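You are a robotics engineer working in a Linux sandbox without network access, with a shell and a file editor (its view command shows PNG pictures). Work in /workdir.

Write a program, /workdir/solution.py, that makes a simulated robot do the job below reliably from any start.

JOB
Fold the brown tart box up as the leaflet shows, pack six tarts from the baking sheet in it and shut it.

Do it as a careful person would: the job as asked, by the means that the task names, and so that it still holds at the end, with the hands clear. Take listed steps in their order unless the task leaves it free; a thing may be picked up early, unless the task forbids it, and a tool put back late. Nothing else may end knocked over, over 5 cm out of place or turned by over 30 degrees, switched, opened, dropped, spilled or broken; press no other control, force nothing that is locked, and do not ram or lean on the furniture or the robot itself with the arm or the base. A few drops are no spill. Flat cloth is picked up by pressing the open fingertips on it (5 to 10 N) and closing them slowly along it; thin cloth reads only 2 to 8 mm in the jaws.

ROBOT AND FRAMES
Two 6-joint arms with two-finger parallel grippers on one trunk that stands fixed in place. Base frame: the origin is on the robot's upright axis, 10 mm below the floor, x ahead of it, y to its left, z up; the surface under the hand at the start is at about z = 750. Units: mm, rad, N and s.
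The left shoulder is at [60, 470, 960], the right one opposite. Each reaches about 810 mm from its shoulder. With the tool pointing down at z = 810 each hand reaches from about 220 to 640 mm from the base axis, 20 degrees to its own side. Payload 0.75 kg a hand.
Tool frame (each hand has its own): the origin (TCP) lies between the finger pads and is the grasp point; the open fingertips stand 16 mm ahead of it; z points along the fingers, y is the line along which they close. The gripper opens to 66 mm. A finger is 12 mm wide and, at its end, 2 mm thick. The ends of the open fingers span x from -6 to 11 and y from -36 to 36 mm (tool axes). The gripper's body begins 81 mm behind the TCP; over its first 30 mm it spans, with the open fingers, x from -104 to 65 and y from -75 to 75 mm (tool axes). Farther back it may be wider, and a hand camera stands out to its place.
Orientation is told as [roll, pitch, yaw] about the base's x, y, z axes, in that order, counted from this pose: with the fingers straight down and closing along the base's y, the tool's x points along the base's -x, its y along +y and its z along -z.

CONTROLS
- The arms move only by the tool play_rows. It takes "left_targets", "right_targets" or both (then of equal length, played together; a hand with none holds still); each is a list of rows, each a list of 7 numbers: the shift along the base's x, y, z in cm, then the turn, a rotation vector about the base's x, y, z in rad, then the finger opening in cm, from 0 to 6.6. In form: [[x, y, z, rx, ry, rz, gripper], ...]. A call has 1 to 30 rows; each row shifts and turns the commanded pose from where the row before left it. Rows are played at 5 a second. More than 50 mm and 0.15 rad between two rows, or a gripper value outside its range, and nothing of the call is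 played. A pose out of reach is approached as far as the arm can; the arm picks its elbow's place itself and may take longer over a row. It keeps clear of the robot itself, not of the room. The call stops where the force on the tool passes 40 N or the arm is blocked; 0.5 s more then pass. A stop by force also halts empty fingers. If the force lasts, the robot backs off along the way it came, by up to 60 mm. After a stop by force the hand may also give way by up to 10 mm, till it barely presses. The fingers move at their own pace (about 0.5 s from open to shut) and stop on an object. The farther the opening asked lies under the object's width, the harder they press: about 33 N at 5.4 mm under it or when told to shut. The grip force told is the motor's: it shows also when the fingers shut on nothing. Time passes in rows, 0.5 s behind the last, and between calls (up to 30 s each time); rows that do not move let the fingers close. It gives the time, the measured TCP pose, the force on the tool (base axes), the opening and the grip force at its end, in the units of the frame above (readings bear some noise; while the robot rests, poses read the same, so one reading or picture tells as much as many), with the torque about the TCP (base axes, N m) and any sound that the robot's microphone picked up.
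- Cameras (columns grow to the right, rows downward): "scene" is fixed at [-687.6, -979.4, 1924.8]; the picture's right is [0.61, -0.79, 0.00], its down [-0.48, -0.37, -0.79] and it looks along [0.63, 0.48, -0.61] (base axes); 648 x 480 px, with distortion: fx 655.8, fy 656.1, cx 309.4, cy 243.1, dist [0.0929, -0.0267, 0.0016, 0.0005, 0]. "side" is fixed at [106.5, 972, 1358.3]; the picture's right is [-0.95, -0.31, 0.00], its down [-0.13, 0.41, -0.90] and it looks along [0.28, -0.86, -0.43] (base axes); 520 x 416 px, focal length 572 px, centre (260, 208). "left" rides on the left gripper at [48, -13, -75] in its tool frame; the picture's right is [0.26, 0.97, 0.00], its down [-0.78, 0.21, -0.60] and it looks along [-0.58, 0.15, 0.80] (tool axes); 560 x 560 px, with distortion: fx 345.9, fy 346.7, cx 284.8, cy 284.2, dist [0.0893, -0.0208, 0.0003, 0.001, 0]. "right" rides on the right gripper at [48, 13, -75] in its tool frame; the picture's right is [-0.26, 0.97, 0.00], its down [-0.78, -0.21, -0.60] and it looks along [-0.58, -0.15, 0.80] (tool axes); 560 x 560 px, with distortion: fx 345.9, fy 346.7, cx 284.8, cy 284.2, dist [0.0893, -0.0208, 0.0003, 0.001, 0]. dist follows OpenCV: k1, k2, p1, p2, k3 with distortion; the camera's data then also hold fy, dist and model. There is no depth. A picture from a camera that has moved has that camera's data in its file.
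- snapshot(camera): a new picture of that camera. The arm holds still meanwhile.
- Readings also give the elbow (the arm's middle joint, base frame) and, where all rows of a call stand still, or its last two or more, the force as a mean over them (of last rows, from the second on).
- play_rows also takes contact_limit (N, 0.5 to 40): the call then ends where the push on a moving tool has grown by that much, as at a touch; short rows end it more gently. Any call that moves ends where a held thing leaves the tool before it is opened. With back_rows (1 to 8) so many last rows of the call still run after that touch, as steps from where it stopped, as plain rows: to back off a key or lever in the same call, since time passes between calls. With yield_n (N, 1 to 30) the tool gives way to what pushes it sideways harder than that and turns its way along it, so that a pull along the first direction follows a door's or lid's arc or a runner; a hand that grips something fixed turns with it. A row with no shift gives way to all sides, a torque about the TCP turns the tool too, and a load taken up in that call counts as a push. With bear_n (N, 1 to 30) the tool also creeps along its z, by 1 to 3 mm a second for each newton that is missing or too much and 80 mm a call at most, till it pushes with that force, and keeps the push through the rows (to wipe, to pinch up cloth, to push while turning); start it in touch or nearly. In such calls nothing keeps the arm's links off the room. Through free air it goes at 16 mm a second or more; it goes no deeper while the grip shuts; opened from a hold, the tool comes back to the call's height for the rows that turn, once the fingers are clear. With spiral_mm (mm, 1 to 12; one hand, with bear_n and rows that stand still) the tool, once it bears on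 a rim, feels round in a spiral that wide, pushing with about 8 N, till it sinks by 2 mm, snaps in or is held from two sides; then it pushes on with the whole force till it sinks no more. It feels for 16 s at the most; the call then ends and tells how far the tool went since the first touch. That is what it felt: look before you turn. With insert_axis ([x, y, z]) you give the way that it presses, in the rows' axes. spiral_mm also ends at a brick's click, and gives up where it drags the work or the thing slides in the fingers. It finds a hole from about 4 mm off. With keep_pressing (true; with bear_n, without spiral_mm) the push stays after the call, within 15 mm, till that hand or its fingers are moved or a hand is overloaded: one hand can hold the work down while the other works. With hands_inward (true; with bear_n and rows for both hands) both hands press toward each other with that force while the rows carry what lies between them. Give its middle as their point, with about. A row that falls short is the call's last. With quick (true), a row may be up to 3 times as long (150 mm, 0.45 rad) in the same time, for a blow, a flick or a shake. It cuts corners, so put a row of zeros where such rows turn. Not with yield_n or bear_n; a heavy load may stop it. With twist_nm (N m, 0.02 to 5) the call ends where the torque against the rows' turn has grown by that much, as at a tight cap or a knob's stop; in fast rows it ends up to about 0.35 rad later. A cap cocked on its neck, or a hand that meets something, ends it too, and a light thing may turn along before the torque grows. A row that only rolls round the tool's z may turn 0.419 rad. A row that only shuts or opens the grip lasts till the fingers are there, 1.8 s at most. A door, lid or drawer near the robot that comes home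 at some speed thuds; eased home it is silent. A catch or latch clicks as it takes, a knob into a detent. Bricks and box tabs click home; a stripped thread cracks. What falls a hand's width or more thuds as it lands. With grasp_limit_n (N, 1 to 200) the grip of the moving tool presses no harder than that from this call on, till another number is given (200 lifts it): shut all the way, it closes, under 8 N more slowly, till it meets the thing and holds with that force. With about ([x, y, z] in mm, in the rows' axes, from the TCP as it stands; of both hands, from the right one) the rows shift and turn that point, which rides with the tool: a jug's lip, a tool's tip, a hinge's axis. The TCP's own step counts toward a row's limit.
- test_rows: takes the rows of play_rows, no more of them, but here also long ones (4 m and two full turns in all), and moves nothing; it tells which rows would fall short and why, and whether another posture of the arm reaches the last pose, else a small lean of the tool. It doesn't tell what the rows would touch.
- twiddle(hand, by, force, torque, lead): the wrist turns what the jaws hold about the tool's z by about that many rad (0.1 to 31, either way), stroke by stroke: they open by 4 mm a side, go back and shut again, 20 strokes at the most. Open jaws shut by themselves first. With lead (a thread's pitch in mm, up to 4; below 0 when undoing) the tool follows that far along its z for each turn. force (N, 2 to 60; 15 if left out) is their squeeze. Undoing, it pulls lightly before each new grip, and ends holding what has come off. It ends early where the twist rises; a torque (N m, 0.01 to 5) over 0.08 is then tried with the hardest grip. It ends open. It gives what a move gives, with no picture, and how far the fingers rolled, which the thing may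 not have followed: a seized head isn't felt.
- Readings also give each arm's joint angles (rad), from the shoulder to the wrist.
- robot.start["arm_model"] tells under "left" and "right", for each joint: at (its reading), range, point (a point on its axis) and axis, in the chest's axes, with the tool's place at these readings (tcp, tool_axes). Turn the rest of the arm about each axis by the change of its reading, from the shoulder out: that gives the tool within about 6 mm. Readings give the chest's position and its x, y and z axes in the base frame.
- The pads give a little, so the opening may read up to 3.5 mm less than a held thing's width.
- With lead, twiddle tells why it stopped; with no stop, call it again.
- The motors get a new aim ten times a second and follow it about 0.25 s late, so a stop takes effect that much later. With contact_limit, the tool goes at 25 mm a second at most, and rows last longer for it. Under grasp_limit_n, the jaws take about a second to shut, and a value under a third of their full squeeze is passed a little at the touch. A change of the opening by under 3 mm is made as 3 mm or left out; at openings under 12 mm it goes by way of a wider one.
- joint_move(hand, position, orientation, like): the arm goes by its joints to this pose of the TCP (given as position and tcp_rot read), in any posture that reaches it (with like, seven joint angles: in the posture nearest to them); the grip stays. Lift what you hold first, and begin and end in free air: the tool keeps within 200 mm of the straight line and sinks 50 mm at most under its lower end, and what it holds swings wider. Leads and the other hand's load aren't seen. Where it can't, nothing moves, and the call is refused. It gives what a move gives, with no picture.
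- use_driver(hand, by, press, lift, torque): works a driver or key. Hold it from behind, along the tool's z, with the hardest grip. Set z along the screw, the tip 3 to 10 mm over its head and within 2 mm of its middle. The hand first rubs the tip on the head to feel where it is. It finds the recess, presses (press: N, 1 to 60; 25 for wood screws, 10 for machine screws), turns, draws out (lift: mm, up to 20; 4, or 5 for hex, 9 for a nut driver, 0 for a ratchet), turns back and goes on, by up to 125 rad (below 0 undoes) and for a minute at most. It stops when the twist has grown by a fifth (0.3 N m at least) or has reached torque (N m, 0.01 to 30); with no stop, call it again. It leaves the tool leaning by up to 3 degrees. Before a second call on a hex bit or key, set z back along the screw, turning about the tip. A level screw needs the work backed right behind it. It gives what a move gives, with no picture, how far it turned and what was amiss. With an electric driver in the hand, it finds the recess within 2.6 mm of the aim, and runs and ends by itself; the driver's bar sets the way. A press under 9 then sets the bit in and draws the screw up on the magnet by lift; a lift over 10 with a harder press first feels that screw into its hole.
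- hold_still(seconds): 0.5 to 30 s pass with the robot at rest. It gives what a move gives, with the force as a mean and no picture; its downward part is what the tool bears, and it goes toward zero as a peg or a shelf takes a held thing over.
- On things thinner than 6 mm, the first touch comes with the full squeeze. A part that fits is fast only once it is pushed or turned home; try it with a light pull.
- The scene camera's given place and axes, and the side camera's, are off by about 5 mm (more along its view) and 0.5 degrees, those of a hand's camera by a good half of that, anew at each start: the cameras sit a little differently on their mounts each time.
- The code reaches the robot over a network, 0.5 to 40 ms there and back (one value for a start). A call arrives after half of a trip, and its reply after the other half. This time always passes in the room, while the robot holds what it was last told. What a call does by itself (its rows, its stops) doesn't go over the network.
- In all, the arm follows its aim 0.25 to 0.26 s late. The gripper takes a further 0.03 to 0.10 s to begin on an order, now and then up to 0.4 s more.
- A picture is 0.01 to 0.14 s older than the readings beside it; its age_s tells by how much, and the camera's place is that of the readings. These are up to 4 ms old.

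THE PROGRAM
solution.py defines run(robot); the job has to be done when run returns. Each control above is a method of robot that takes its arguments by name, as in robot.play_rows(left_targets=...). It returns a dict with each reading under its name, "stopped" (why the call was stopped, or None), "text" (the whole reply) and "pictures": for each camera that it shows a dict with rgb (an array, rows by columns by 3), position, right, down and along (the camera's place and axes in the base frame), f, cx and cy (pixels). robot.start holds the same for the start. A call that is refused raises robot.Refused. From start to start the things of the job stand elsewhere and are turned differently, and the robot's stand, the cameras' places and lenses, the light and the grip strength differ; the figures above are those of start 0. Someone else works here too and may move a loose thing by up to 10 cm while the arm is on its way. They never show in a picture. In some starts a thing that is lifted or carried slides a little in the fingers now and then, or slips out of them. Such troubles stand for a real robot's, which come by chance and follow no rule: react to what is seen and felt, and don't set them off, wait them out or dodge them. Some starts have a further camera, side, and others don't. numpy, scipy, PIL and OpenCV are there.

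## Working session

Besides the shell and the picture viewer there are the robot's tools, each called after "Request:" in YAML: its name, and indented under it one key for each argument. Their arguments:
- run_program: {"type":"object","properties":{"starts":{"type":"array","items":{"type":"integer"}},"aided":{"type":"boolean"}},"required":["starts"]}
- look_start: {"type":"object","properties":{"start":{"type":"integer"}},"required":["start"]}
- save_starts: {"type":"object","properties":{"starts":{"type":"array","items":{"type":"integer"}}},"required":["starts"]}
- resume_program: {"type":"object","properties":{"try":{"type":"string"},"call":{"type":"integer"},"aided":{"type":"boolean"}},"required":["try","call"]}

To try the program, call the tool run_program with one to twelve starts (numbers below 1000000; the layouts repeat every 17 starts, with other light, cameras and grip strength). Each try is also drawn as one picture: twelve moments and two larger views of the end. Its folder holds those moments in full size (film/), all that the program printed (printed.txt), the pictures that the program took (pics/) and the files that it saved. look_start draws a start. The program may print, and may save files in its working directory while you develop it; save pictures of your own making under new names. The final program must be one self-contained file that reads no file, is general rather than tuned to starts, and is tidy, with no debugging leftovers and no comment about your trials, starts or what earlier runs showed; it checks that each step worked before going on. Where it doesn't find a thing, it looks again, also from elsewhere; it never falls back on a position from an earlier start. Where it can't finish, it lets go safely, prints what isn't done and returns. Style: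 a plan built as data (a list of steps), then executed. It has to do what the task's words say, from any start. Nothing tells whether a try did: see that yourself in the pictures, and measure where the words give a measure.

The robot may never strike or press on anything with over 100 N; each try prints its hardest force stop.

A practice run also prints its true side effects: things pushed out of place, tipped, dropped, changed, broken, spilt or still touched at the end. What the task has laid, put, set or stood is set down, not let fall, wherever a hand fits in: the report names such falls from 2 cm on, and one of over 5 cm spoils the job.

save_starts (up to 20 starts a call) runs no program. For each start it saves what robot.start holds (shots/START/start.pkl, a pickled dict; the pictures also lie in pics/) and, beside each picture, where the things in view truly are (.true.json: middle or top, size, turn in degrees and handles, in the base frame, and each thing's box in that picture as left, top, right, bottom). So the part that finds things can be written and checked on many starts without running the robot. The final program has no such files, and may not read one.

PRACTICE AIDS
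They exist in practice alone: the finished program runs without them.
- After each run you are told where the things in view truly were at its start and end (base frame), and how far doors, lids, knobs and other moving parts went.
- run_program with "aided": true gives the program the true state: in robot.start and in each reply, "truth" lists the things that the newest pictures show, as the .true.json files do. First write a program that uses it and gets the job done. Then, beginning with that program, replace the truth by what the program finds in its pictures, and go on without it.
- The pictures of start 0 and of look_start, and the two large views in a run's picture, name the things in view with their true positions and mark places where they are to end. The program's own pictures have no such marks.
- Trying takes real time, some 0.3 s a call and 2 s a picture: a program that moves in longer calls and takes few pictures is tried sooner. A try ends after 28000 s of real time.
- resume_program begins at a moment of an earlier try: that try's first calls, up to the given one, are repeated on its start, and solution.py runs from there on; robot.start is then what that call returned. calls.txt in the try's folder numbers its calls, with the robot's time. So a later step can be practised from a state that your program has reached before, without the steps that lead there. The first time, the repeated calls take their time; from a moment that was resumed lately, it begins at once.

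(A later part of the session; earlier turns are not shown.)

```bash
cd /workdir && cat src/g_work.py src/i_plan.py src/z_dev.py
```

```text
# ---------------------------------------------------------------- working on the box

ROOMY, TIGHT = 25.0, -4.0


class Folder(Bench):
    """Keeps track of the box, puts it where the hands can work on it, and does the moves."""

    doubted = False

    def vantage_points(self, arm, creases):
        """The two poses from which the camera tells most about the box's place and about these creases."""
        columns = [0, 1, 5] + [6 + CREASES.index(name) for name in creases]
        corners = self.box.corners()
        target = np.mean([corners[name].mean(0) for name in ("floor", *creases)], 0)
        options = []
        for x, y, yaw in itertools.product((-130, 0, 130), (-150, 0, 150), (-45, 0, 45, 90, 135)):
            pose = aimed(vec(target[0] + x, target[1] + y, self.room.level + 230), target, yaw)
            if self.comfortable(arm, pose):
                edges = self.foreseen(arm, pose)
                slope = edges.slope[:, columns] * edges.trust[:, None]
                options.append((slope.T @ slope + 0.2 * np.eye(len(columns)), pose))
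        pairs = sorted(itertools.combinations(options, 2), key=lambda pair: np.linalg.inv(pair[0][0] + pair[1][0]).diagonal()
                       @ np.r_[10, 10, 50, np.ones(len(creases))])
        return [pose for _, pose in pairs[0]] if pairs else self.overviews(arm)

    def look(self, outcome):
        """Measure where the box is and how it is folded; search the table for it if it is not where it was."""
        self.park(self.left)
        for _ in range(3):
            views = list(self.views_from(self.right, self.vantage_points(self.right, outcome)))
            box = measure_box(self.box, views, outcome)
            good, total = agreement(box, views)
            self.report(box, views, outcome)  # DEV
            if good > max(0.42 * total, 40):
                self.box = box
                return
            views += self.views_from(self.right, self.overviews(self.right)[:3])
            places = [measure_box(place, views, outcome) for view in views for place in likely_places(self.box, view, count=2)
                      if np.linalg.norm(place.origin - self.box.origin) < 250 and abs(place.yaw - self.box.yaw) < 70]
            found = max(places, key=lambda place: merit(place, views), default=self.box)
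            self.box = replace(found, angles=self.box.angles) if merit(found, views) > 0 else self.box
        raise Failed("the box is not to be seen")

    def glance(self, arm, folds):
        """Whether the hand's camera still shows the box where it is thought to be; take up a small shift."""
        view, expected = self.picture(arm), self.box.folded(folds)
        box = fit_box(expected, [view], dict.fromkeys(expected.bent(), 3), 12, 2)
        good, total = agreement(box, [view], tolerance=2.5)
        dbg('  glance', self.box.local(box.origin)[:2], round(box.yaw - self.box.yaw, 1), f'{good:.0f}/{total:.0f}', self.off(box))  # DEV
        if good > max(0.5 * total, 30):
            self.box = replace(box, angles=self.box.angles)
        return good > 0.3 * total - 3

    def footing(self, box, outline):
        """How far the box may shift before it meets another thing or hangs over the table's edge."""
        R = turn(Z, box.yaw)
        points, bearing = box.origin + outline @ R.T, box.origin + BEARING_POINTS @ R.T
        return min(self.room.clearance(points) - 5, self.room.at(self.room.from_edge, bearing).min())

    def margin(self, moves, box, hopeless=-1000):
        """By how many mm the moves stay within the arms' easy reach and clear of the room, with the box there."""
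        least, postures = ROOMY, {}
        for move in moves:
            arm = self.arms[move.hand]
            for pose in map(box.place, move.poses[:-1][::3] + move.poses[-1:]):
                before = postures[arm] if move.speed else USUAL_POSTURE
                try:
                    postures[arm] = q = arm.solve(pose, before)
                except Unreachable:
                    return -1000
                least = min(least, arm.ease(q), self.clearance(arm, q, pose.gap))
                if move.speed and (q[4] * before[4] < 0 or np.abs(q - before).max() > 2.5):
                    return -1000
                if pose.force[2] < -10:
                    tips = pose.p + np.outer((-0.5, 0.5), pose.gap * pose.R[:, 1])
                    least = min(least, self.room.at(self.room.from_edge, tips).min() - 3,
                                (np.hypot(*(pose.p - arm.shoulder)[:2]) - 265) / 2)
                if least <= hopeless:
                    return least
        return least

    def ways_to(self, place):
        """The ways in which the box can be brought to the place: by a side once one stands, else by sliding it."""
        angles, shift = self.box.angles, Box(self.box.local(place.origin), place.yaw - self.box.yaw)
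        sides = [name for name in ("far side", "near side") if angles[name] > 65]
        return [straighten(angles, name, shift) for name in sides] or [drag(angles, y, shift) for y in (-60, -20)]

    def better_place(self, moves, outline, present):
        """The moves that bring the box to the best place for these moves, if that is better than where it is."""
        standing = max(self.box.angles["far side"], self.box.angles["near side"]) > 65
        best, best_place, best_way = present + 3, self.box, None
        passable = min(self.footing(self.box, outline), 0) - 1
        for xs, ys, yaws in ((range(240, 501, 20), range(-420, 61, 30), range(-30, 31, 10)), [(-1, 0, 1)] * 3):
            centre, size = (vec(*best_place.origin[:2], best_place.yaw), vec(8, 12, 4)) if len(xs) == 3 else (0, 1)
            places = [Box(vec(x, y, self.room.level), yaw if standing else self.box.yaw)
                      for x, y, yaw in centre + size * np.array(list(itertools.product(xs, ys, yaws if standing else [0])))]
            for cost, place in sorted(((self.bother(place), place) for place in places), key=lambda pair: pair[0]):
                score = self.footing(place, outline) - cost
                if score > best and (score := min(score, self.margin(moves, place, best + cost) - cost)) > best:
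                    between = [Box(self.box.origin + t * (place.origin - self.box.origin),
                                   self.box.yaw + t * (place.yaw - self.box.yaw)) for t in np.arange(0.1, 1, 0.2)]
                    room, way = max(((self.margin(way, self.box), way) for way in self.ways_to(place)), key=lambda pair: pair[0])
                    if room > TIGHT and min(self.footing(box, outline) for box in between) > passable:
                        best, best_place, best_way = score, place, way
        dbg('  place', round(present), '->', round(best), best_place.origin[:2], round(best_place.yaw), bool(best_way)); self.aimed_at = best_place  # DEV
        return best_place, best_way

    def bother(self, place):
        return 0.1 * abs(place.yaw) + 0.01 * np.linalg.norm(place.origin - self.box.origin)

    def prepare(self, recipe, creases=()):
        """Bring the box where the recipe's moves can be done, and give these moves."""
        for left in (3, 2, 1, 0):
            moves, outline = recipe(self.box.angles), Box(np.zeros(3), 0, self.box.angles).cloud()
            room = self.margin(moves, self.box)
            present = min(room, self.footing(self.box, outline))
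            if present >= 8 or not left:
                break
            place, way = self.better_place(moves, outline, present - self.bother(self.box))
            if not way:
                break
            self.perform(way)
            self.box = replace(place, angles=self.box.angles)
            self.look({name: self.box.angles[name] for name in creases})
        if room < TIGHT:
            raise Failed("there is no room for the hands")
        return moves

    def perform(self, moves):
        """Do the moves; back off if the box is not where it was seen, or if a hand is stopped or held up."""
        try:
            for number, move in enumerate(moves):
                arm, poses = self.arms[move.hand], [self.box.place(pose) for pose in move.poses]
                if not move.speed:
                    if number == 0:
                        self.park(self.other(arm))
                    self.travel(arm, *poses)
                elif poses:
                    self.glide(arm, *poses, speed=move.speed, grasp_limit_n=move.squeeze)
                self.show(arm, number, move)  # DEV
                if move.speed and np.linalg.norm(arm.tips().p - arm.goal.p) > 22:
                    raise Stopped("the hand is held up")
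                if move.dwell:
                    self.take(self.robot.hold_still(seconds=move.dwell))
                if move.glance is not None and not self.glance(arm, move.glance) and not move.glance and not self.doubted:
                    self.doubted = True
                    raise Stopped("the box has moved")
            self.doubted = False
        except (Stopped, Unreachable) as why:
            dbg('  !! back off:', repr(why))  # DEV
            self.back_off()

    def fold(self, recipe, outcome, wanted, enough, tries):
        """Repeat the recipe till the outcome's creases together are folded as far as is wanted, or at last far enough."""
        def folded():
            return sum(self.box.angles[name] for name in outcome)

        for attempt in range(tries + 3):
            if folded() >= (wanted if attempt < tries else enough):
                return
            self.perform(self.prepare(recipe, outcome))
            self.look(outcome)
        if folded() < enough:
            raise Failed("the fold does not hold")


# ---------------------------------------------------------------- the plan

@dataclass
class Step:
    name: str
    action: callable
    details: tuple = ()


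def folding(name, outcome, recipe, *details, wanted, enough, tries):
    """A step that repeats a recipe till the creases, together, stay folded by so many degrees."""
    return Step(name, Folder.fold, (lambda angles: recipe(angles, *details), outcome, wanted, enough, tries))


def hood(top, inner):
    return {"wall top": top, "inner wall": inner}


SIDES, WINGS = ("far side", "near side"), ("far wing", "near wing")
EARS = ("far front ear", "near front ear", "far back ear", "near back ear")

PLAN = [
    Step("find the flat box", Bench.survey),
    *[folding(f"fold the {side} up", {side: 85}, fold_face, side, 174, 57, wanted=78, enough=72, tries=6) for side in SIDES],
    *[folding(f"fold the {ear} in", {ear: 85}, fold_ear, ear, wanted=74, enough=66, tries=2) for ear in EARS],
    folding("break the wall top's crease", hood(20, 0), break_crease, "wall top", 80, 8, wanted=17, enough=12, tries=2),
    folding("break the inner wall's crease", hood(16, 20), break_crease, "inner wall", 70, 3, wanted=33, enough=26, tries=2),
    folding("bend the inner wall up", hood(48, 22), curl, 72, 80, 134, 20, wanted=58, enough=52, tries=2),
    folding("bend the inner wall over", hood(83, 22), curl, 85, 128, 178, 46, wanted=95, enough=88, tries=2),
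    folding("fold the front wall up", {"front wall": 45}, raise_front, wanted=32, enough=28, tries=3),
    *[folding(f"set the {side} upright", {side: 88}, straighten, side, wanted=89, enough=70, tries=1) for side in SIDES[::-1]],
    folding("roll the inner wall over the ears", {"front wall": 90, **hood(84, 96)}, roll_over, wanted=252, enough=252, tries=3),
    *[folding(f"fold the {wing} up", {wing: 96}, fold_face, wing, 168, 48, wanted=88, enough=82, tries=6) for wing in WINGS],
    folding("fold the flap up", {"flap": 55}, fold_face, "flap", 100, 26, wanted=48, enough=42, tries=4),
    *[folding(f"press the {ear} in", {ear: 95}, iron_ear, ear, wanted=88, enough=82, tries=2) for ear in EARS[2:]],
    folding("fold the back wall up", {"back wall": 38}, raise_back, wanted=28, enough=22, tries=2),
    folding("shut the lid", {"back wall": 90, "lid": 90, "flap": 88}, shut_lid, wanted=250, enough=250, tries=3),
]


# ---------------------------------------------------------------- DEV ONLY
import os, pickle, time, traceback, builtins
np.set_printoptions(precision=1, suppress=True, linewidth=200)
def short(n):
    if not n.startswith('brown'): return n
    return n[15:].replace('left','far').replace('right','near').replace('lid ','') or 'floor'
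def abbr(k): return {'front wall':'c1','wall top':'c2','inner wall':'c3','back wall':'c4'}.get(k) or (''.join(w[0] for w in k.split()).upper() if ' ' in k else k)
class Logger:
    def __init__(s,robot):
        s._r=robot; s.start=robot.start; s.Refused=robot.Refused; s._f=open('log.pkl','wb'); s.n=0; s.truth={}; s.old={}; s._put('start',{},robot.start)
    def _put(s,name,kw,o):
        for t in o.get('truth',[]): s.truth[short(t['name'])]=t
        for l in o['text'].split('\n') if name not in ('start','snapshot') else []:
            if l and not l.startswith(('left_','right_','clock','chest','right joints','left joints','stops so')): dbg(f'#{s.n} TEXT',l[:130])
        e={k:v for k,v in o.items() if k not in('pictures','text')}
        e['pictures']={c:{**p,'rgb':cv2.imencode('.jpg',p['rgb'],[1,97,cv2.IMWRITE_JPEG_SAMPLING_FACTOR,cv2.IMWRITE_JPEG_SAMPLING_FACTOR_444])[1]} for c,p in o.get('pictures',{}).items()}
        pickle.dump((name,kw,e),s._f); s._f.flush()
    def __getattr__(s,name):
        def f(**kw):
            s.n+=1
            o=getattr(s._r,name)(**kw); s._put(name,kw,o); return o
        return f
    def state(s):
        if 'floor' not in s.truth: return ''
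        b=s.truth['floor']; now={k:round(t['now']) for k,t in s.truth.items() if 'now' in t}; now['box']=(*map(int,b['centre'][:2]),round((b['yaw'])%360-180))+((b['tilt'],) if b['tilt'] else ()); old=s.old; s.old=now
        return ' '.join(f"{abbr(k)}={v}".replace(' ','') for k,v in now.items() if old.get(k,0)!=v)
_dbg=open('dbg.txt','w')
def dbg(*a): _dbg.write(' '.join(map(str,a))+'\n'); _dbg.flush()
def true_box(T,z):
    b=T['floor']; box=Box(vec(*b['centre'][:2],z),b['yaw']%360-180)
    for k in PANELS: box.angles[k]=T.get(k,{}).get('now',0.0)
    return box
_det=open('det.txt','w')
_dbg0=dbg
def det(*a): _det.write(' '.join(map(str,a))+'\n'); _det.flush()
def dbg(*a): _dbg0(*a); det(*a)
def _off(s,box):
    if 'floor' not in s.robot.truth: return ''
    B=true_box(s.robot.truth,box.origin[2]); return f"off {B.local(box.origin)[:2].round()} {box.yaw-B.yaw:.0f}"
def _report(s,box,views,creases):
    T=s.robot.truth; tr=lambda k:T.get(k,{}).get('now',0.0); s.robot.state()
    dbg(f'#{s.robot.n} look',box.origin[:2].round(),round(box.yaw),'%.0f/%.0f'%agreement(box,views),s.off(box),*[f"{abbr(k)}={box.angles[k]:.0f}"+(f"({tr(k):.0f})" if T else '') for k in CREASES if k in creases or T and abs(box.angles[k]-tr(k))>6])
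def _show(s,a,n,move):
    t=a.tips(); R=turn(Z,s.box.yaw)
    if move.poses: det(f"   #{s.robot.n} {a.name[0]}{n}",s.box.local(t.p).round(),'e',((t.p-a.goal.p)@R).round(),'F',(a.force@R).round(),f'g {a.gap:.0f}/{a.goal.gap:.0f} {a.grip:.0f}',s.robot.state())
Folder.off,Folder.report,Folder.show=_off,_report,_show
def save_state(m,k):
    pickle.dump(dict(n=m.robot.n,k=k,box=(m.box.origin,m.box.yaw,m.box.angles),room={a:np.float16(b) if a[:4]=='from' else b for a,b in vars(m.room).items() if a!='grid'},
      arms={h:(a.errors,a.lag,a.lag_covariance) for h,a in m.arms.items()},truth=m.robot.truth),open(f'state{k}.pkl','wb'))
def load_state(m,S):
    m.box=Box(*S['box']); m.room=Room(S['room']['level']); vars(m.room).update({a:np.float32(b) if a[:4]=='from' else b for a,b in S['room'].items()})
    for h,a in m.arms.items(): a.errors[:],a.lag,a.lag_covariance=S['arms'][h]
def dev_run(robot,last=99):
    import glob
    first=0; L=Logger(robot); S=None
    if robot.start['clock']>1:
        key=np.r_[robot.start['left_position'],robot.start['right_position'],robot.start['clock']]
        d,f=min((np.abs(np.load(f)-key)@[1,1,1,1,1,1,.01],f) for f in glob.glob('/workdir/runs/*/key*.npy'))
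        S=pickle.load(open(f.replace('key','state').replace('npy','pkl'),'rb')); first=S['k']; L.n=S['n']; L.truth={**S['truth'],**L.truth}; dbg('resumed',f[14:],round(d,1)); pickle.dump(S,open('first.pkl','wb')); pickle.dump(S,open('state1.pkl','wb'))
    m=WORKER(L); t0=time.time(); c0=time.process_time()
    if S: load_state(m,S)
    for k,step in list(enumerate(PLAN))[first:last+1]:
        dbg(f'-- {k} {step.name} #{L.n} t={m.reply["clock"]:.0f}')
        try: step.action(m,*step.details)
        except Failed as e: dbg('FAILED',e); break
        save_state(m,k+1); np.save(f'key{k+1}.npy',np.r_[m.reply['left_position'],m.reply['right_position'],m.reply['clock']])
    dbg(f'end #{L.n} t={m.reply["clock"]:.0f} real {time.time()-t0:.0f} cpu {time.process_time()-c0:.0f}')
WORKER=Folder
```

```bash
cd /workdir && cat src/c_see.py src/d_room.py
```

```text
# ---------------------------------------------------------------- seeing

def finger(gap, side, length=72, step=12):
    """Corners of one finger, a wedge, in tool axes from the point between the fingertips."""
    return np.array([(x * (6 + 0.33 * s), side * (gap / 2 + y), -s) for s in np.arange(0, length + 1, step)
                     for x in (-1, 1) for y in (0.1 * s, 2.5 + 0.38 * s)])


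def rim_samples(step=4.0):
    """Points along the faces' outlines: the face's number, the point, the outline's direction there."""
    samples = []
    for number, panel in enumerate(PANELS.values()):
        for a, b in zip(np.array(panel.outline), np.roll(panel.outline, -1, 0)):
            samples += [(number, *(a + unit(b - a) * d), 0, *unit(b - a), 0)
                        for d in np.arange(2.5, np.linalg.norm(b - a) - 2, step)]
    samples = np.array(samples)
    samples[(samples[:, 2] > 186) & (abs(abs(samples[:, 1]) - TAB_MIDDLE) < TAB_WIDTH / 2), 2] += CARD
    return samples[:, 0].astype(int), samples[:, 1:4], samples[:, 4:]


def hangs_on(name, other):
    return name == other or bool(PANELS[name].parent) and hangs_on(PANELS[name].parent, other)


TAB_MIDDLE, TAB_WIDTH = 58.7, 33.5
RIM_FACE, RIM_POINT, RIM_DIRECTION = rim_samples()
CREASES = list(PANELS)[1:]
MOVED_BY = np.array([[hangs_on(name, crease) for crease in CREASES] for name in PANELS])


@dataclass
class Edges:
    """Outline points in view: their face, whether the picture has an edge there, how many pixels out it lies, and
    how that changes with a shift and a turn of the box and with each crease."""
    face: np.ndarray
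    found: np.ndarray
    offset: np.ndarray
    slope: np.ndarray
    trust: np.ndarray
    points: np.ndarray = None  # DEV

    def weights(self, scale):
        return self.found * self.trust / (1 + (self.offset / scale) ** 2) ** 2

    def agreeing(self, tolerance=1.5):
        return self.found & (np.abs(self.offset) < tolerance)


class View:
    """A picture of a hand camera."""

    def __init__(self, picture, arm):
        self.lens, self.arm = picture, arm
        R = camera_axes(picture) @ arm.mount[1].T
        self.q = arm.joints(picture["position"] - R @ arm.mount[0], R, arm.q)
        self.rgb = cv2.GaussianBlur(np.asarray(picture["rgb"], np.float32), (0, 0), 0.8)
        self.warmth, self.brightness = self.rgb @ np.float32([1, -0.7, -0.3]), self.rgb.mean(2)
        self.hidden = np.zeros(self.warmth.shape, np.float32)
        self.eye, self.axes = arm.mount
        for side in (-1, 1):
            hull = cv2.convexHull(self.project(finger(arm.gap, side) + TCP_TO_TIPS * Z).astype(np.int32))
            cv2.fillConvexPoly(self.hidden, hull, 1)
            cv2.polylines(self.hidden, [hull], True, 1, 40)
        self.eye, self.axes = arm.camera(self.q)

    def project(self, points):
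        seen = (points - self.eye) @ self.axes
        x, y = np.clip(np.moveaxis(seen[..., :2], -1, 0) / np.maximum(seen[..., 2], 1), -3, 3)
        k1, k2, p1, p2, _ = self.lens["dist"]
        r2 = np.minimum(x * x + y * y, 2)
        radial = 1 + k1 * r2 + k2 * r2 ** 2
        return np.stack([self.lens["cx"] + self.lens["f"] * (x * radial + 2 * p1 * x * y + p2 * (r2 + 2 * x * x)),
                         self.lens["cy"] + self.lens["fy"] * (y * radial + p1 * (r2 + 2 * y * y) + 2 * p2 * x * y)], -1)

    def sample(self, points, *images):
        """Whether a grid of points is in view, and what the images hold there."""
        pixels = self.project(points).astype(np.float32)
        hidden, *values = [cv2.remap(image, pixels, None, cv2.INTER_LINEAR, borderValue=1)
                           for image in (self.hidden, *images)]
        share = np.clip((ROBOT_DECK - points[..., 2]) / (self.eye[2] - points[..., 2]), 0, 1)
        past_deck = points[..., 0] + share * np.minimum(self.eye[0] - points[..., 0], 0) > ROBOT_FRONT - 10
        return ((hidden == 0) & past_deck, *values)

    def edges(self, box, reach):
        """Look for the box's outline up to `reach` pixels from where it should be."""
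        frames = box.frames()
        R, t = (np.array(part)[RIM_FACE] for part in zip(*frames.values()))
        points, along = (R @ RIM_POINT[..., None])[..., 0] + t, (R @ RIM_DIRECTION[..., None])[..., 0]
        across = unit(np.cross(along, points - self.eye))
        across *= np.sign((across * np.cross(along, R[:, :, 2])).sum(1))[:, None]
        points += CARD * R[:, :, 2] * ((across * R[:, :, 2]).sum(1) > 0)[:, None]
        behind = np.minimum(*(box.card_behind(self.eye, points + out * across) for out in (2.5, 6)))
        use = (behind > 6) & self.sample(points[None])[0][0]
        use[0] = True
        face, points, across, free = RIM_FACE[use], points[use], across[use], np.isinf(behind[use])
        pixel = 1 / np.maximum(np.linalg.norm(self.project(points + across) - self.project(points), axis=1), 0.1)
        steps = np.arange(-reach - 2, reach + 2.1, 0.5)
        seen, warmth, brightness = self.sample(points[:, None] + (pixel[:, None] * steps)[..., None] * across[:, None],
                                               self.warmth, self.brightness)
        strength = np.where(free[:, None], (warmth[:, :-6] - warmth[:, 6:]) / 10,
                            np.abs(np.log((brightness[:, 1:-5] + 20) / (brightness[:, 5:-1] + 20))) / 0.06)
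        steps, strength = steps[4:-4], strength * (seen[:, :-6] & seen[:, 6:])
        peaks = strength[:, 1:-1] * (strength[:, 1:-1] >= np.maximum(1, np.maximum(strength[:, :-2], strength[:, 2:])))
        best = (peaks * (1 - 0.4 * (steps / reach) ** 2)).argmax(1)
        before, peak, after = np.take_along_axis(strength, best[:, None] + [0, 1, 2], 1).T
        offset = steps[best] + 0.25 * np.clip((after - before) / np.maximum(2 * peak - before - after, 1e-6), -1, 1)
        trust = np.where(free, 1, 0.4) * np.clip(brightness.max(1) / 60, 0, 1) ** 2
        pivots, hinges = box.hinges(frames)
        folding = np.radians((np.cross(hinges, points[:, None] - pivots) * across[:, None]).sum(2)) * MOVED_BY[face]
        slope = np.c_[across, np.radians(np.cross(points - box.origin, across)), folding] / pixel[:, None]
        return Edges(face, peaks.any(1), offset, slope, trust, points)  # DEV
        return Edges(face, peaks.any(1), offset, slope, trust)

    def align(self, box, widest):
        """Move the camera till the box fits the picture."""
        for reach in narrowing(widest):
            edges = self.edges(box, reach)
            step = robust_step([edges], np.arange(6), vec(20, 20, 20, 3, 3, 3), np.zeros(6), reach)
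            back = spin(-np.radians(step[3:]))
            self.eye, self.axes = box.origin + back @ (self.eye - box.origin - step[:3]), back @ self.axes
        return edges


def narrowing(widest):
    return [reach for reach in (40, 30, 20, 12, 7, 4, 3, 3) if reach <= widest]


def robust_step(all_edges, columns, spreads, so_far, reach):
    """The change that lays the outline on the edges found, paying little heed to strays."""
    step = np.zeros(len(columns))
    for scale in np.maximum(reach * vec(2, 1, 0.6, 0.4, 0.3), 1):
        stiffness, pull = np.diag(spreads ** -2.0), -so_far / spreads ** 2
        for edges in all_edges:
            slope = edges.slope[:, columns]
            weighted = slope.T * replace(edges, offset=edges.offset - slope @ step).weights(scale) / scale ** 2
            stiffness, pull = stiffness + weighted @ slope, pull + weighted @ edges.offset
        step = np.linalg.solve(stiffness, pull)
    return step


def fit_box(box, views, spreads, widest, drift=30):
    """Refine the box's place and its folds; `spreads` tells by how many degrees each crease may be off."""
    columns = [0, 1, 5] + [6 + CREASES.index(name) for name in spreads]
    change, fitted = np.zeros(len(columns)), box
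    for reach in narrowing(widest):
        change += robust_step([view.edges(fitted, reach) for view in views], columns,
                              vec(drift, drift, drift / 3, *spreads.values()), change, reach)
        folds = {name: box.angles[name] + by for name, by in zip(spreads, change[3:])}
        fitted = Box(box.origin + vec(*change[:2], 0), box.yaw + change[2], {**box.angles, **folds})
    return fitted


def agreement(box, views, crease=None, tolerance=2.0):
    """How much of the outline, or of the part beyond a crease, the pictures bear out, and how much is in view."""
    good = total = 0
    for view in views:
        edges = view.edges(box, tolerance + 1)
        trust = edges.trust * (MOVED_BY[edges.face, CREASES.index(crease)] if crease else 1)
        good, total = good + trust @ edges.agreeing(tolerance), total + trust.sum()
    return good, total


def merit(box, views, crease=None):
    good, total = agreement(box, views, crease)
    return good - 0.4 * total


def measure_box(box, views, outcome):
    """Fit the box to the pictures; its folds may have got any part of the way to those of the outcome."""
    def refitted(trial, widest):
        return fit_box(trial, views, dict.fromkeys([*trial.bent(), *outcome], 5), widest)

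    def best(trials):
        return max(trials, key=lambda trial: merit(trial, views))

    start, end = [box.angles[name] for name in outcome], list(outcome.values())
    count = int(np.abs(np.subtract(end, start)).max(initial=0) / 15 + 1.5)
    box = best(refitted(box.folded(dict(zip(outcome, angles))), 30) for angles in np.linspace(start, end, count))
    for name in CREASES:
        if merit(box, views, name) < -3:
            other = best(box.folded({name: angle}) for angle in range(0, 116, 3))
            box = refitted(other, 7) if merit(other, views, name) > 3 else box
    return refitted(box, 4)


def table_grid(level, cell):
    x, y = np.meshgrid(np.arange(-100, 950, cell), np.arange(-950, 700, cell), indexing="ij")
    return np.stack([x, y, np.full(x.shape, level)], -1)


def likely_places(box, view, cell=6, count=5):
    """Places of the box, anywhere on the table, at which its shape matches the warm part of the picture."""
    grid = table_grid(box.origin[2], cell)
    seen, warmth = view.sample(grid, cv2.GaussianBlur(view.warmth, (0, 0), 2))
    seen = seen.astype(np.float32)
    around = cv2.GaussianBlur(warmth * seen, (0, 0), 3) / (cv2.GaussianBlur(seen, (0, 0), 3) + 1e-3)
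    contrast, places = np.tanh((warmth - around) / 5) * seen, []
    for yaw in range(-180, 180, 5):
        shape = np.zeros((141, 141), np.float32)
        for corners in replace(box, yaw=yaw).corners().values():
            shadow = view.eye + (corners - view.eye) * ((box.origin[2] - view.eye[2]) / (corners - view.eye)[:, 2:])
            cv2.fillConvexPoly(shape, np.round((shadow - box.origin)[:, 1::-1] / cell + 70).astype(np.int32), 1)
        match = cv2.filter2D(contrast, -1, shape - cv2.GaussianBlur(shape, (0, 0), 3), borderType=cv2.BORDER_CONSTANT)
        places.append((match.max(), Box(grid[np.unravel_index(match.argmax(), match.shape)], yaw, box.angles)))
    peaks = [place for k, place in enumerate(places) if place[0] >= max(places[k - 1][0], places[k - 71][0])]
    return [place for _, place in sorted(peaks, key=lambda place: -place[0])[:count]]


@dataclass
class Sighting:
    """A camera's place and axes in the frame of the flat blank, and the weight of that finding."""
    view: View
    eye: np.ndarray
    axes: np.ndarray
    weight: np.ndarray

    def misfit(self, errors, origin, yaw):
        eye, axes = self.view.arm.camera(self.view.q, errors)
        R = axes @ self.axes.T
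        return self.weight @ np.r_[eye - R @ self.eye - origin, np.degrees(rotation_vector(R @ turn(Z, -yaw)))]


def looseness(slope):
    """The covariance of the box's shift and turn that these outline points leave, if each is a pixel off."""
    return np.linalg.inv(slope[:, :6].T @ slope[:, :6] + 1e-4 * np.eye(6))


def sight_blank(view, box, reach=40):
    """The sighting that the picture gives, or None if the blank's outline does not fit well."""
    view.eye, view.axes = view.arm.camera(view.q)
    edges = view.align(box, reach)
    good = edges.agreeing(1)
    if good.sum() < max(55, 0.55 * len(good)):
        return None
    covariance = looseness(edges.slope[good]) + np.diag([0.5] * 3 + [0.06] * 3) ** 2
    return Sighting(view, box.local(view.eye), turn(Z, -box.yaw) @ view.axes,
                    np.linalg.inv(np.linalg.cholesky(covariance)))


def calibrate(arms, box, sightings):
    """Fit both arms' errors and the blank's place to the sightings; give the blank and each sighting's misfit."""
    spreads = np.r_[np.tile([0.015, 0.01, 0.01, 0.05, 0.03, 0.05] + [3] * 6 + [0.005] * 3, 2), 50, 50, 50, 20]

    def unpack(scaled):
        values = scaled * spreads
        return dict(zip(HANDS, (values[:15], values[15:30]))), box.origin + values[30:33], box.yaw + values[33]

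    def misfits(scaled):
        errors, origin, yaw = unpack(scaled)
        return np.array([each.misfit(errors[each.view.arm.name], origin, yaw) for each in sightings])

    guess = np.r_[np.concatenate([arms[name].errors for name in HANDS]), 0, 0, 0, 0] / spreads
    best = least_squares(lambda scaled: np.r_[misfits(scaled).ravel(), scaled], guess, loss="soft_l1", f_scale=2,
                         ftol=1e-4, max_nfev=40).x
    errors, origin, yaw = unpack(best)
    for name in HANDS:
        arms[name].errors[:] = errors[name]
    return Box(origin, yaw), np.linalg.norm(misfits(best), axis=1)


# ---------------------------------------------------------------- the room

CELL = 5.0
LEAFLET_HEIGHT, SHEET_HEIGHT = 290.0, 30.0


def signed_distance(region):
    outside, inside = (cv2.distanceTransform(part.astype(np.uint8), cv2.DIST_L2, 5) for part in (~region, region))
    return CELL * np.clip(outside - inside, -1000, 1000)


def opened(mask, size):
    return cv2.morphologyEx(mask.astype(np.uint8), cv2.MORPH_OPEN, cv2.getStructuringElement(cv2.MORPH_ELLIPSE, (size, size)))


class Room:
    """The table's level, and maps of the distance from the leaflet, the baking sheet and the table's edge."""

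    def __init__(self, level):
        self.level, self.grid = level, table_grid(level, CELL)
        self.from_leaflet = 480 - self.grid[..., 0]
        self.from_sheet = np.full(self.grid.shape[:2], -100.0)
        self.from_edge = self.from_sheet.copy()

    def at(self, distances, points):
        cells = np.clip(np.round((points - self.grid[0, 0])[:, :2] / CELL), 0, np.array(distances.shape) - 1)
        return distances[tuple(cells.astype(int).T)]

    def clearance(self, points):
        height = points[:, 2] - self.level
        return min(np.maximum(self.at(self.from_leaflet, points) + 0.25 * height, height - LEAFLET_HEIGHT).min(),
                   np.maximum(self.at(self.from_sheet, points), height - SHEET_HEIGHT).min())

    def covered(self, outlines):
        mask = np.zeros(self.grid.shape[:2], np.uint8)
        for corners in outlines:
            cv2.fillConvexPoly(mask, np.round((corners - self.grid[0, 0])[:, 1::-1] / CELL).astype(np.int32), 1)
        return mask > 0

    def bare(self, views, from_blank):
        """Where one of a camera's pictures shows the colour that the table has round the blank."""
        tints = []
        for view in views:
            red, green, _ = cv2.split(cv2.GaussianBlur(view.rgb, (0, 0), 1))
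            seen, tint = view.sample(self.grid, (green - red) / (green + red + 40))
            tints.append(np.where(seen & (unit(view.eye - self.grid)[..., 2] > 0.4), tint, np.nan))
        tints = np.array(tints)
        card, table = np.nanmedian(tints[:, from_blank < -10]), np.nanmedian(tints[:, abs(from_blank - 20) < 10])
        return ((tints - card) / (table - card) > 0.72).any(0)

    def chart(self, views, box):
        """Map the table, and what stands on it: the baking sheet is the small thing nearest to the box's front."""
        from_blank = signed_distance(self.covered(box.corners().values()))
        bare = np.any([self.bare([view for view in views if view.arm.name == name], from_blank) for name in HANDS], 0)
        _, parts = cv2.connectedComponents(opened(bare | (from_blank < 12), 5))
        free = parts == np.median(parts[from_blank < 0])
        table = self.covered([self.grid[free][cv2.convexHull(np.argwhere(free).astype(np.int32), returnPoints=False)[:, 0]]])
        count, things = cv2.connectedComponents(opened(table & ~free, 9))
        things = [(signed_distance(things == number) < 16) & table & ~free for number in range(1, count)]
        front = box.origin + 300 * heading(box.yaw + 90)
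        small = [thing for thing in things if 20000 < thing.sum() * CELL ** 2 < 65000]
        if not small:
            raise Failed("the baking sheet is not to be seen")
        sheet = min(small, key=lambda thing: np.linalg.norm(self.grid[thing].mean(0) - front))
        self.from_sheet, self.from_edge = signed_distance(sheet), -signed_distance(table)
        self.from_leaflet = signed_distance(np.any([thing for thing in things if thing.sum() * CELL ** 2 > 20000], 0) & ~sheet)
```

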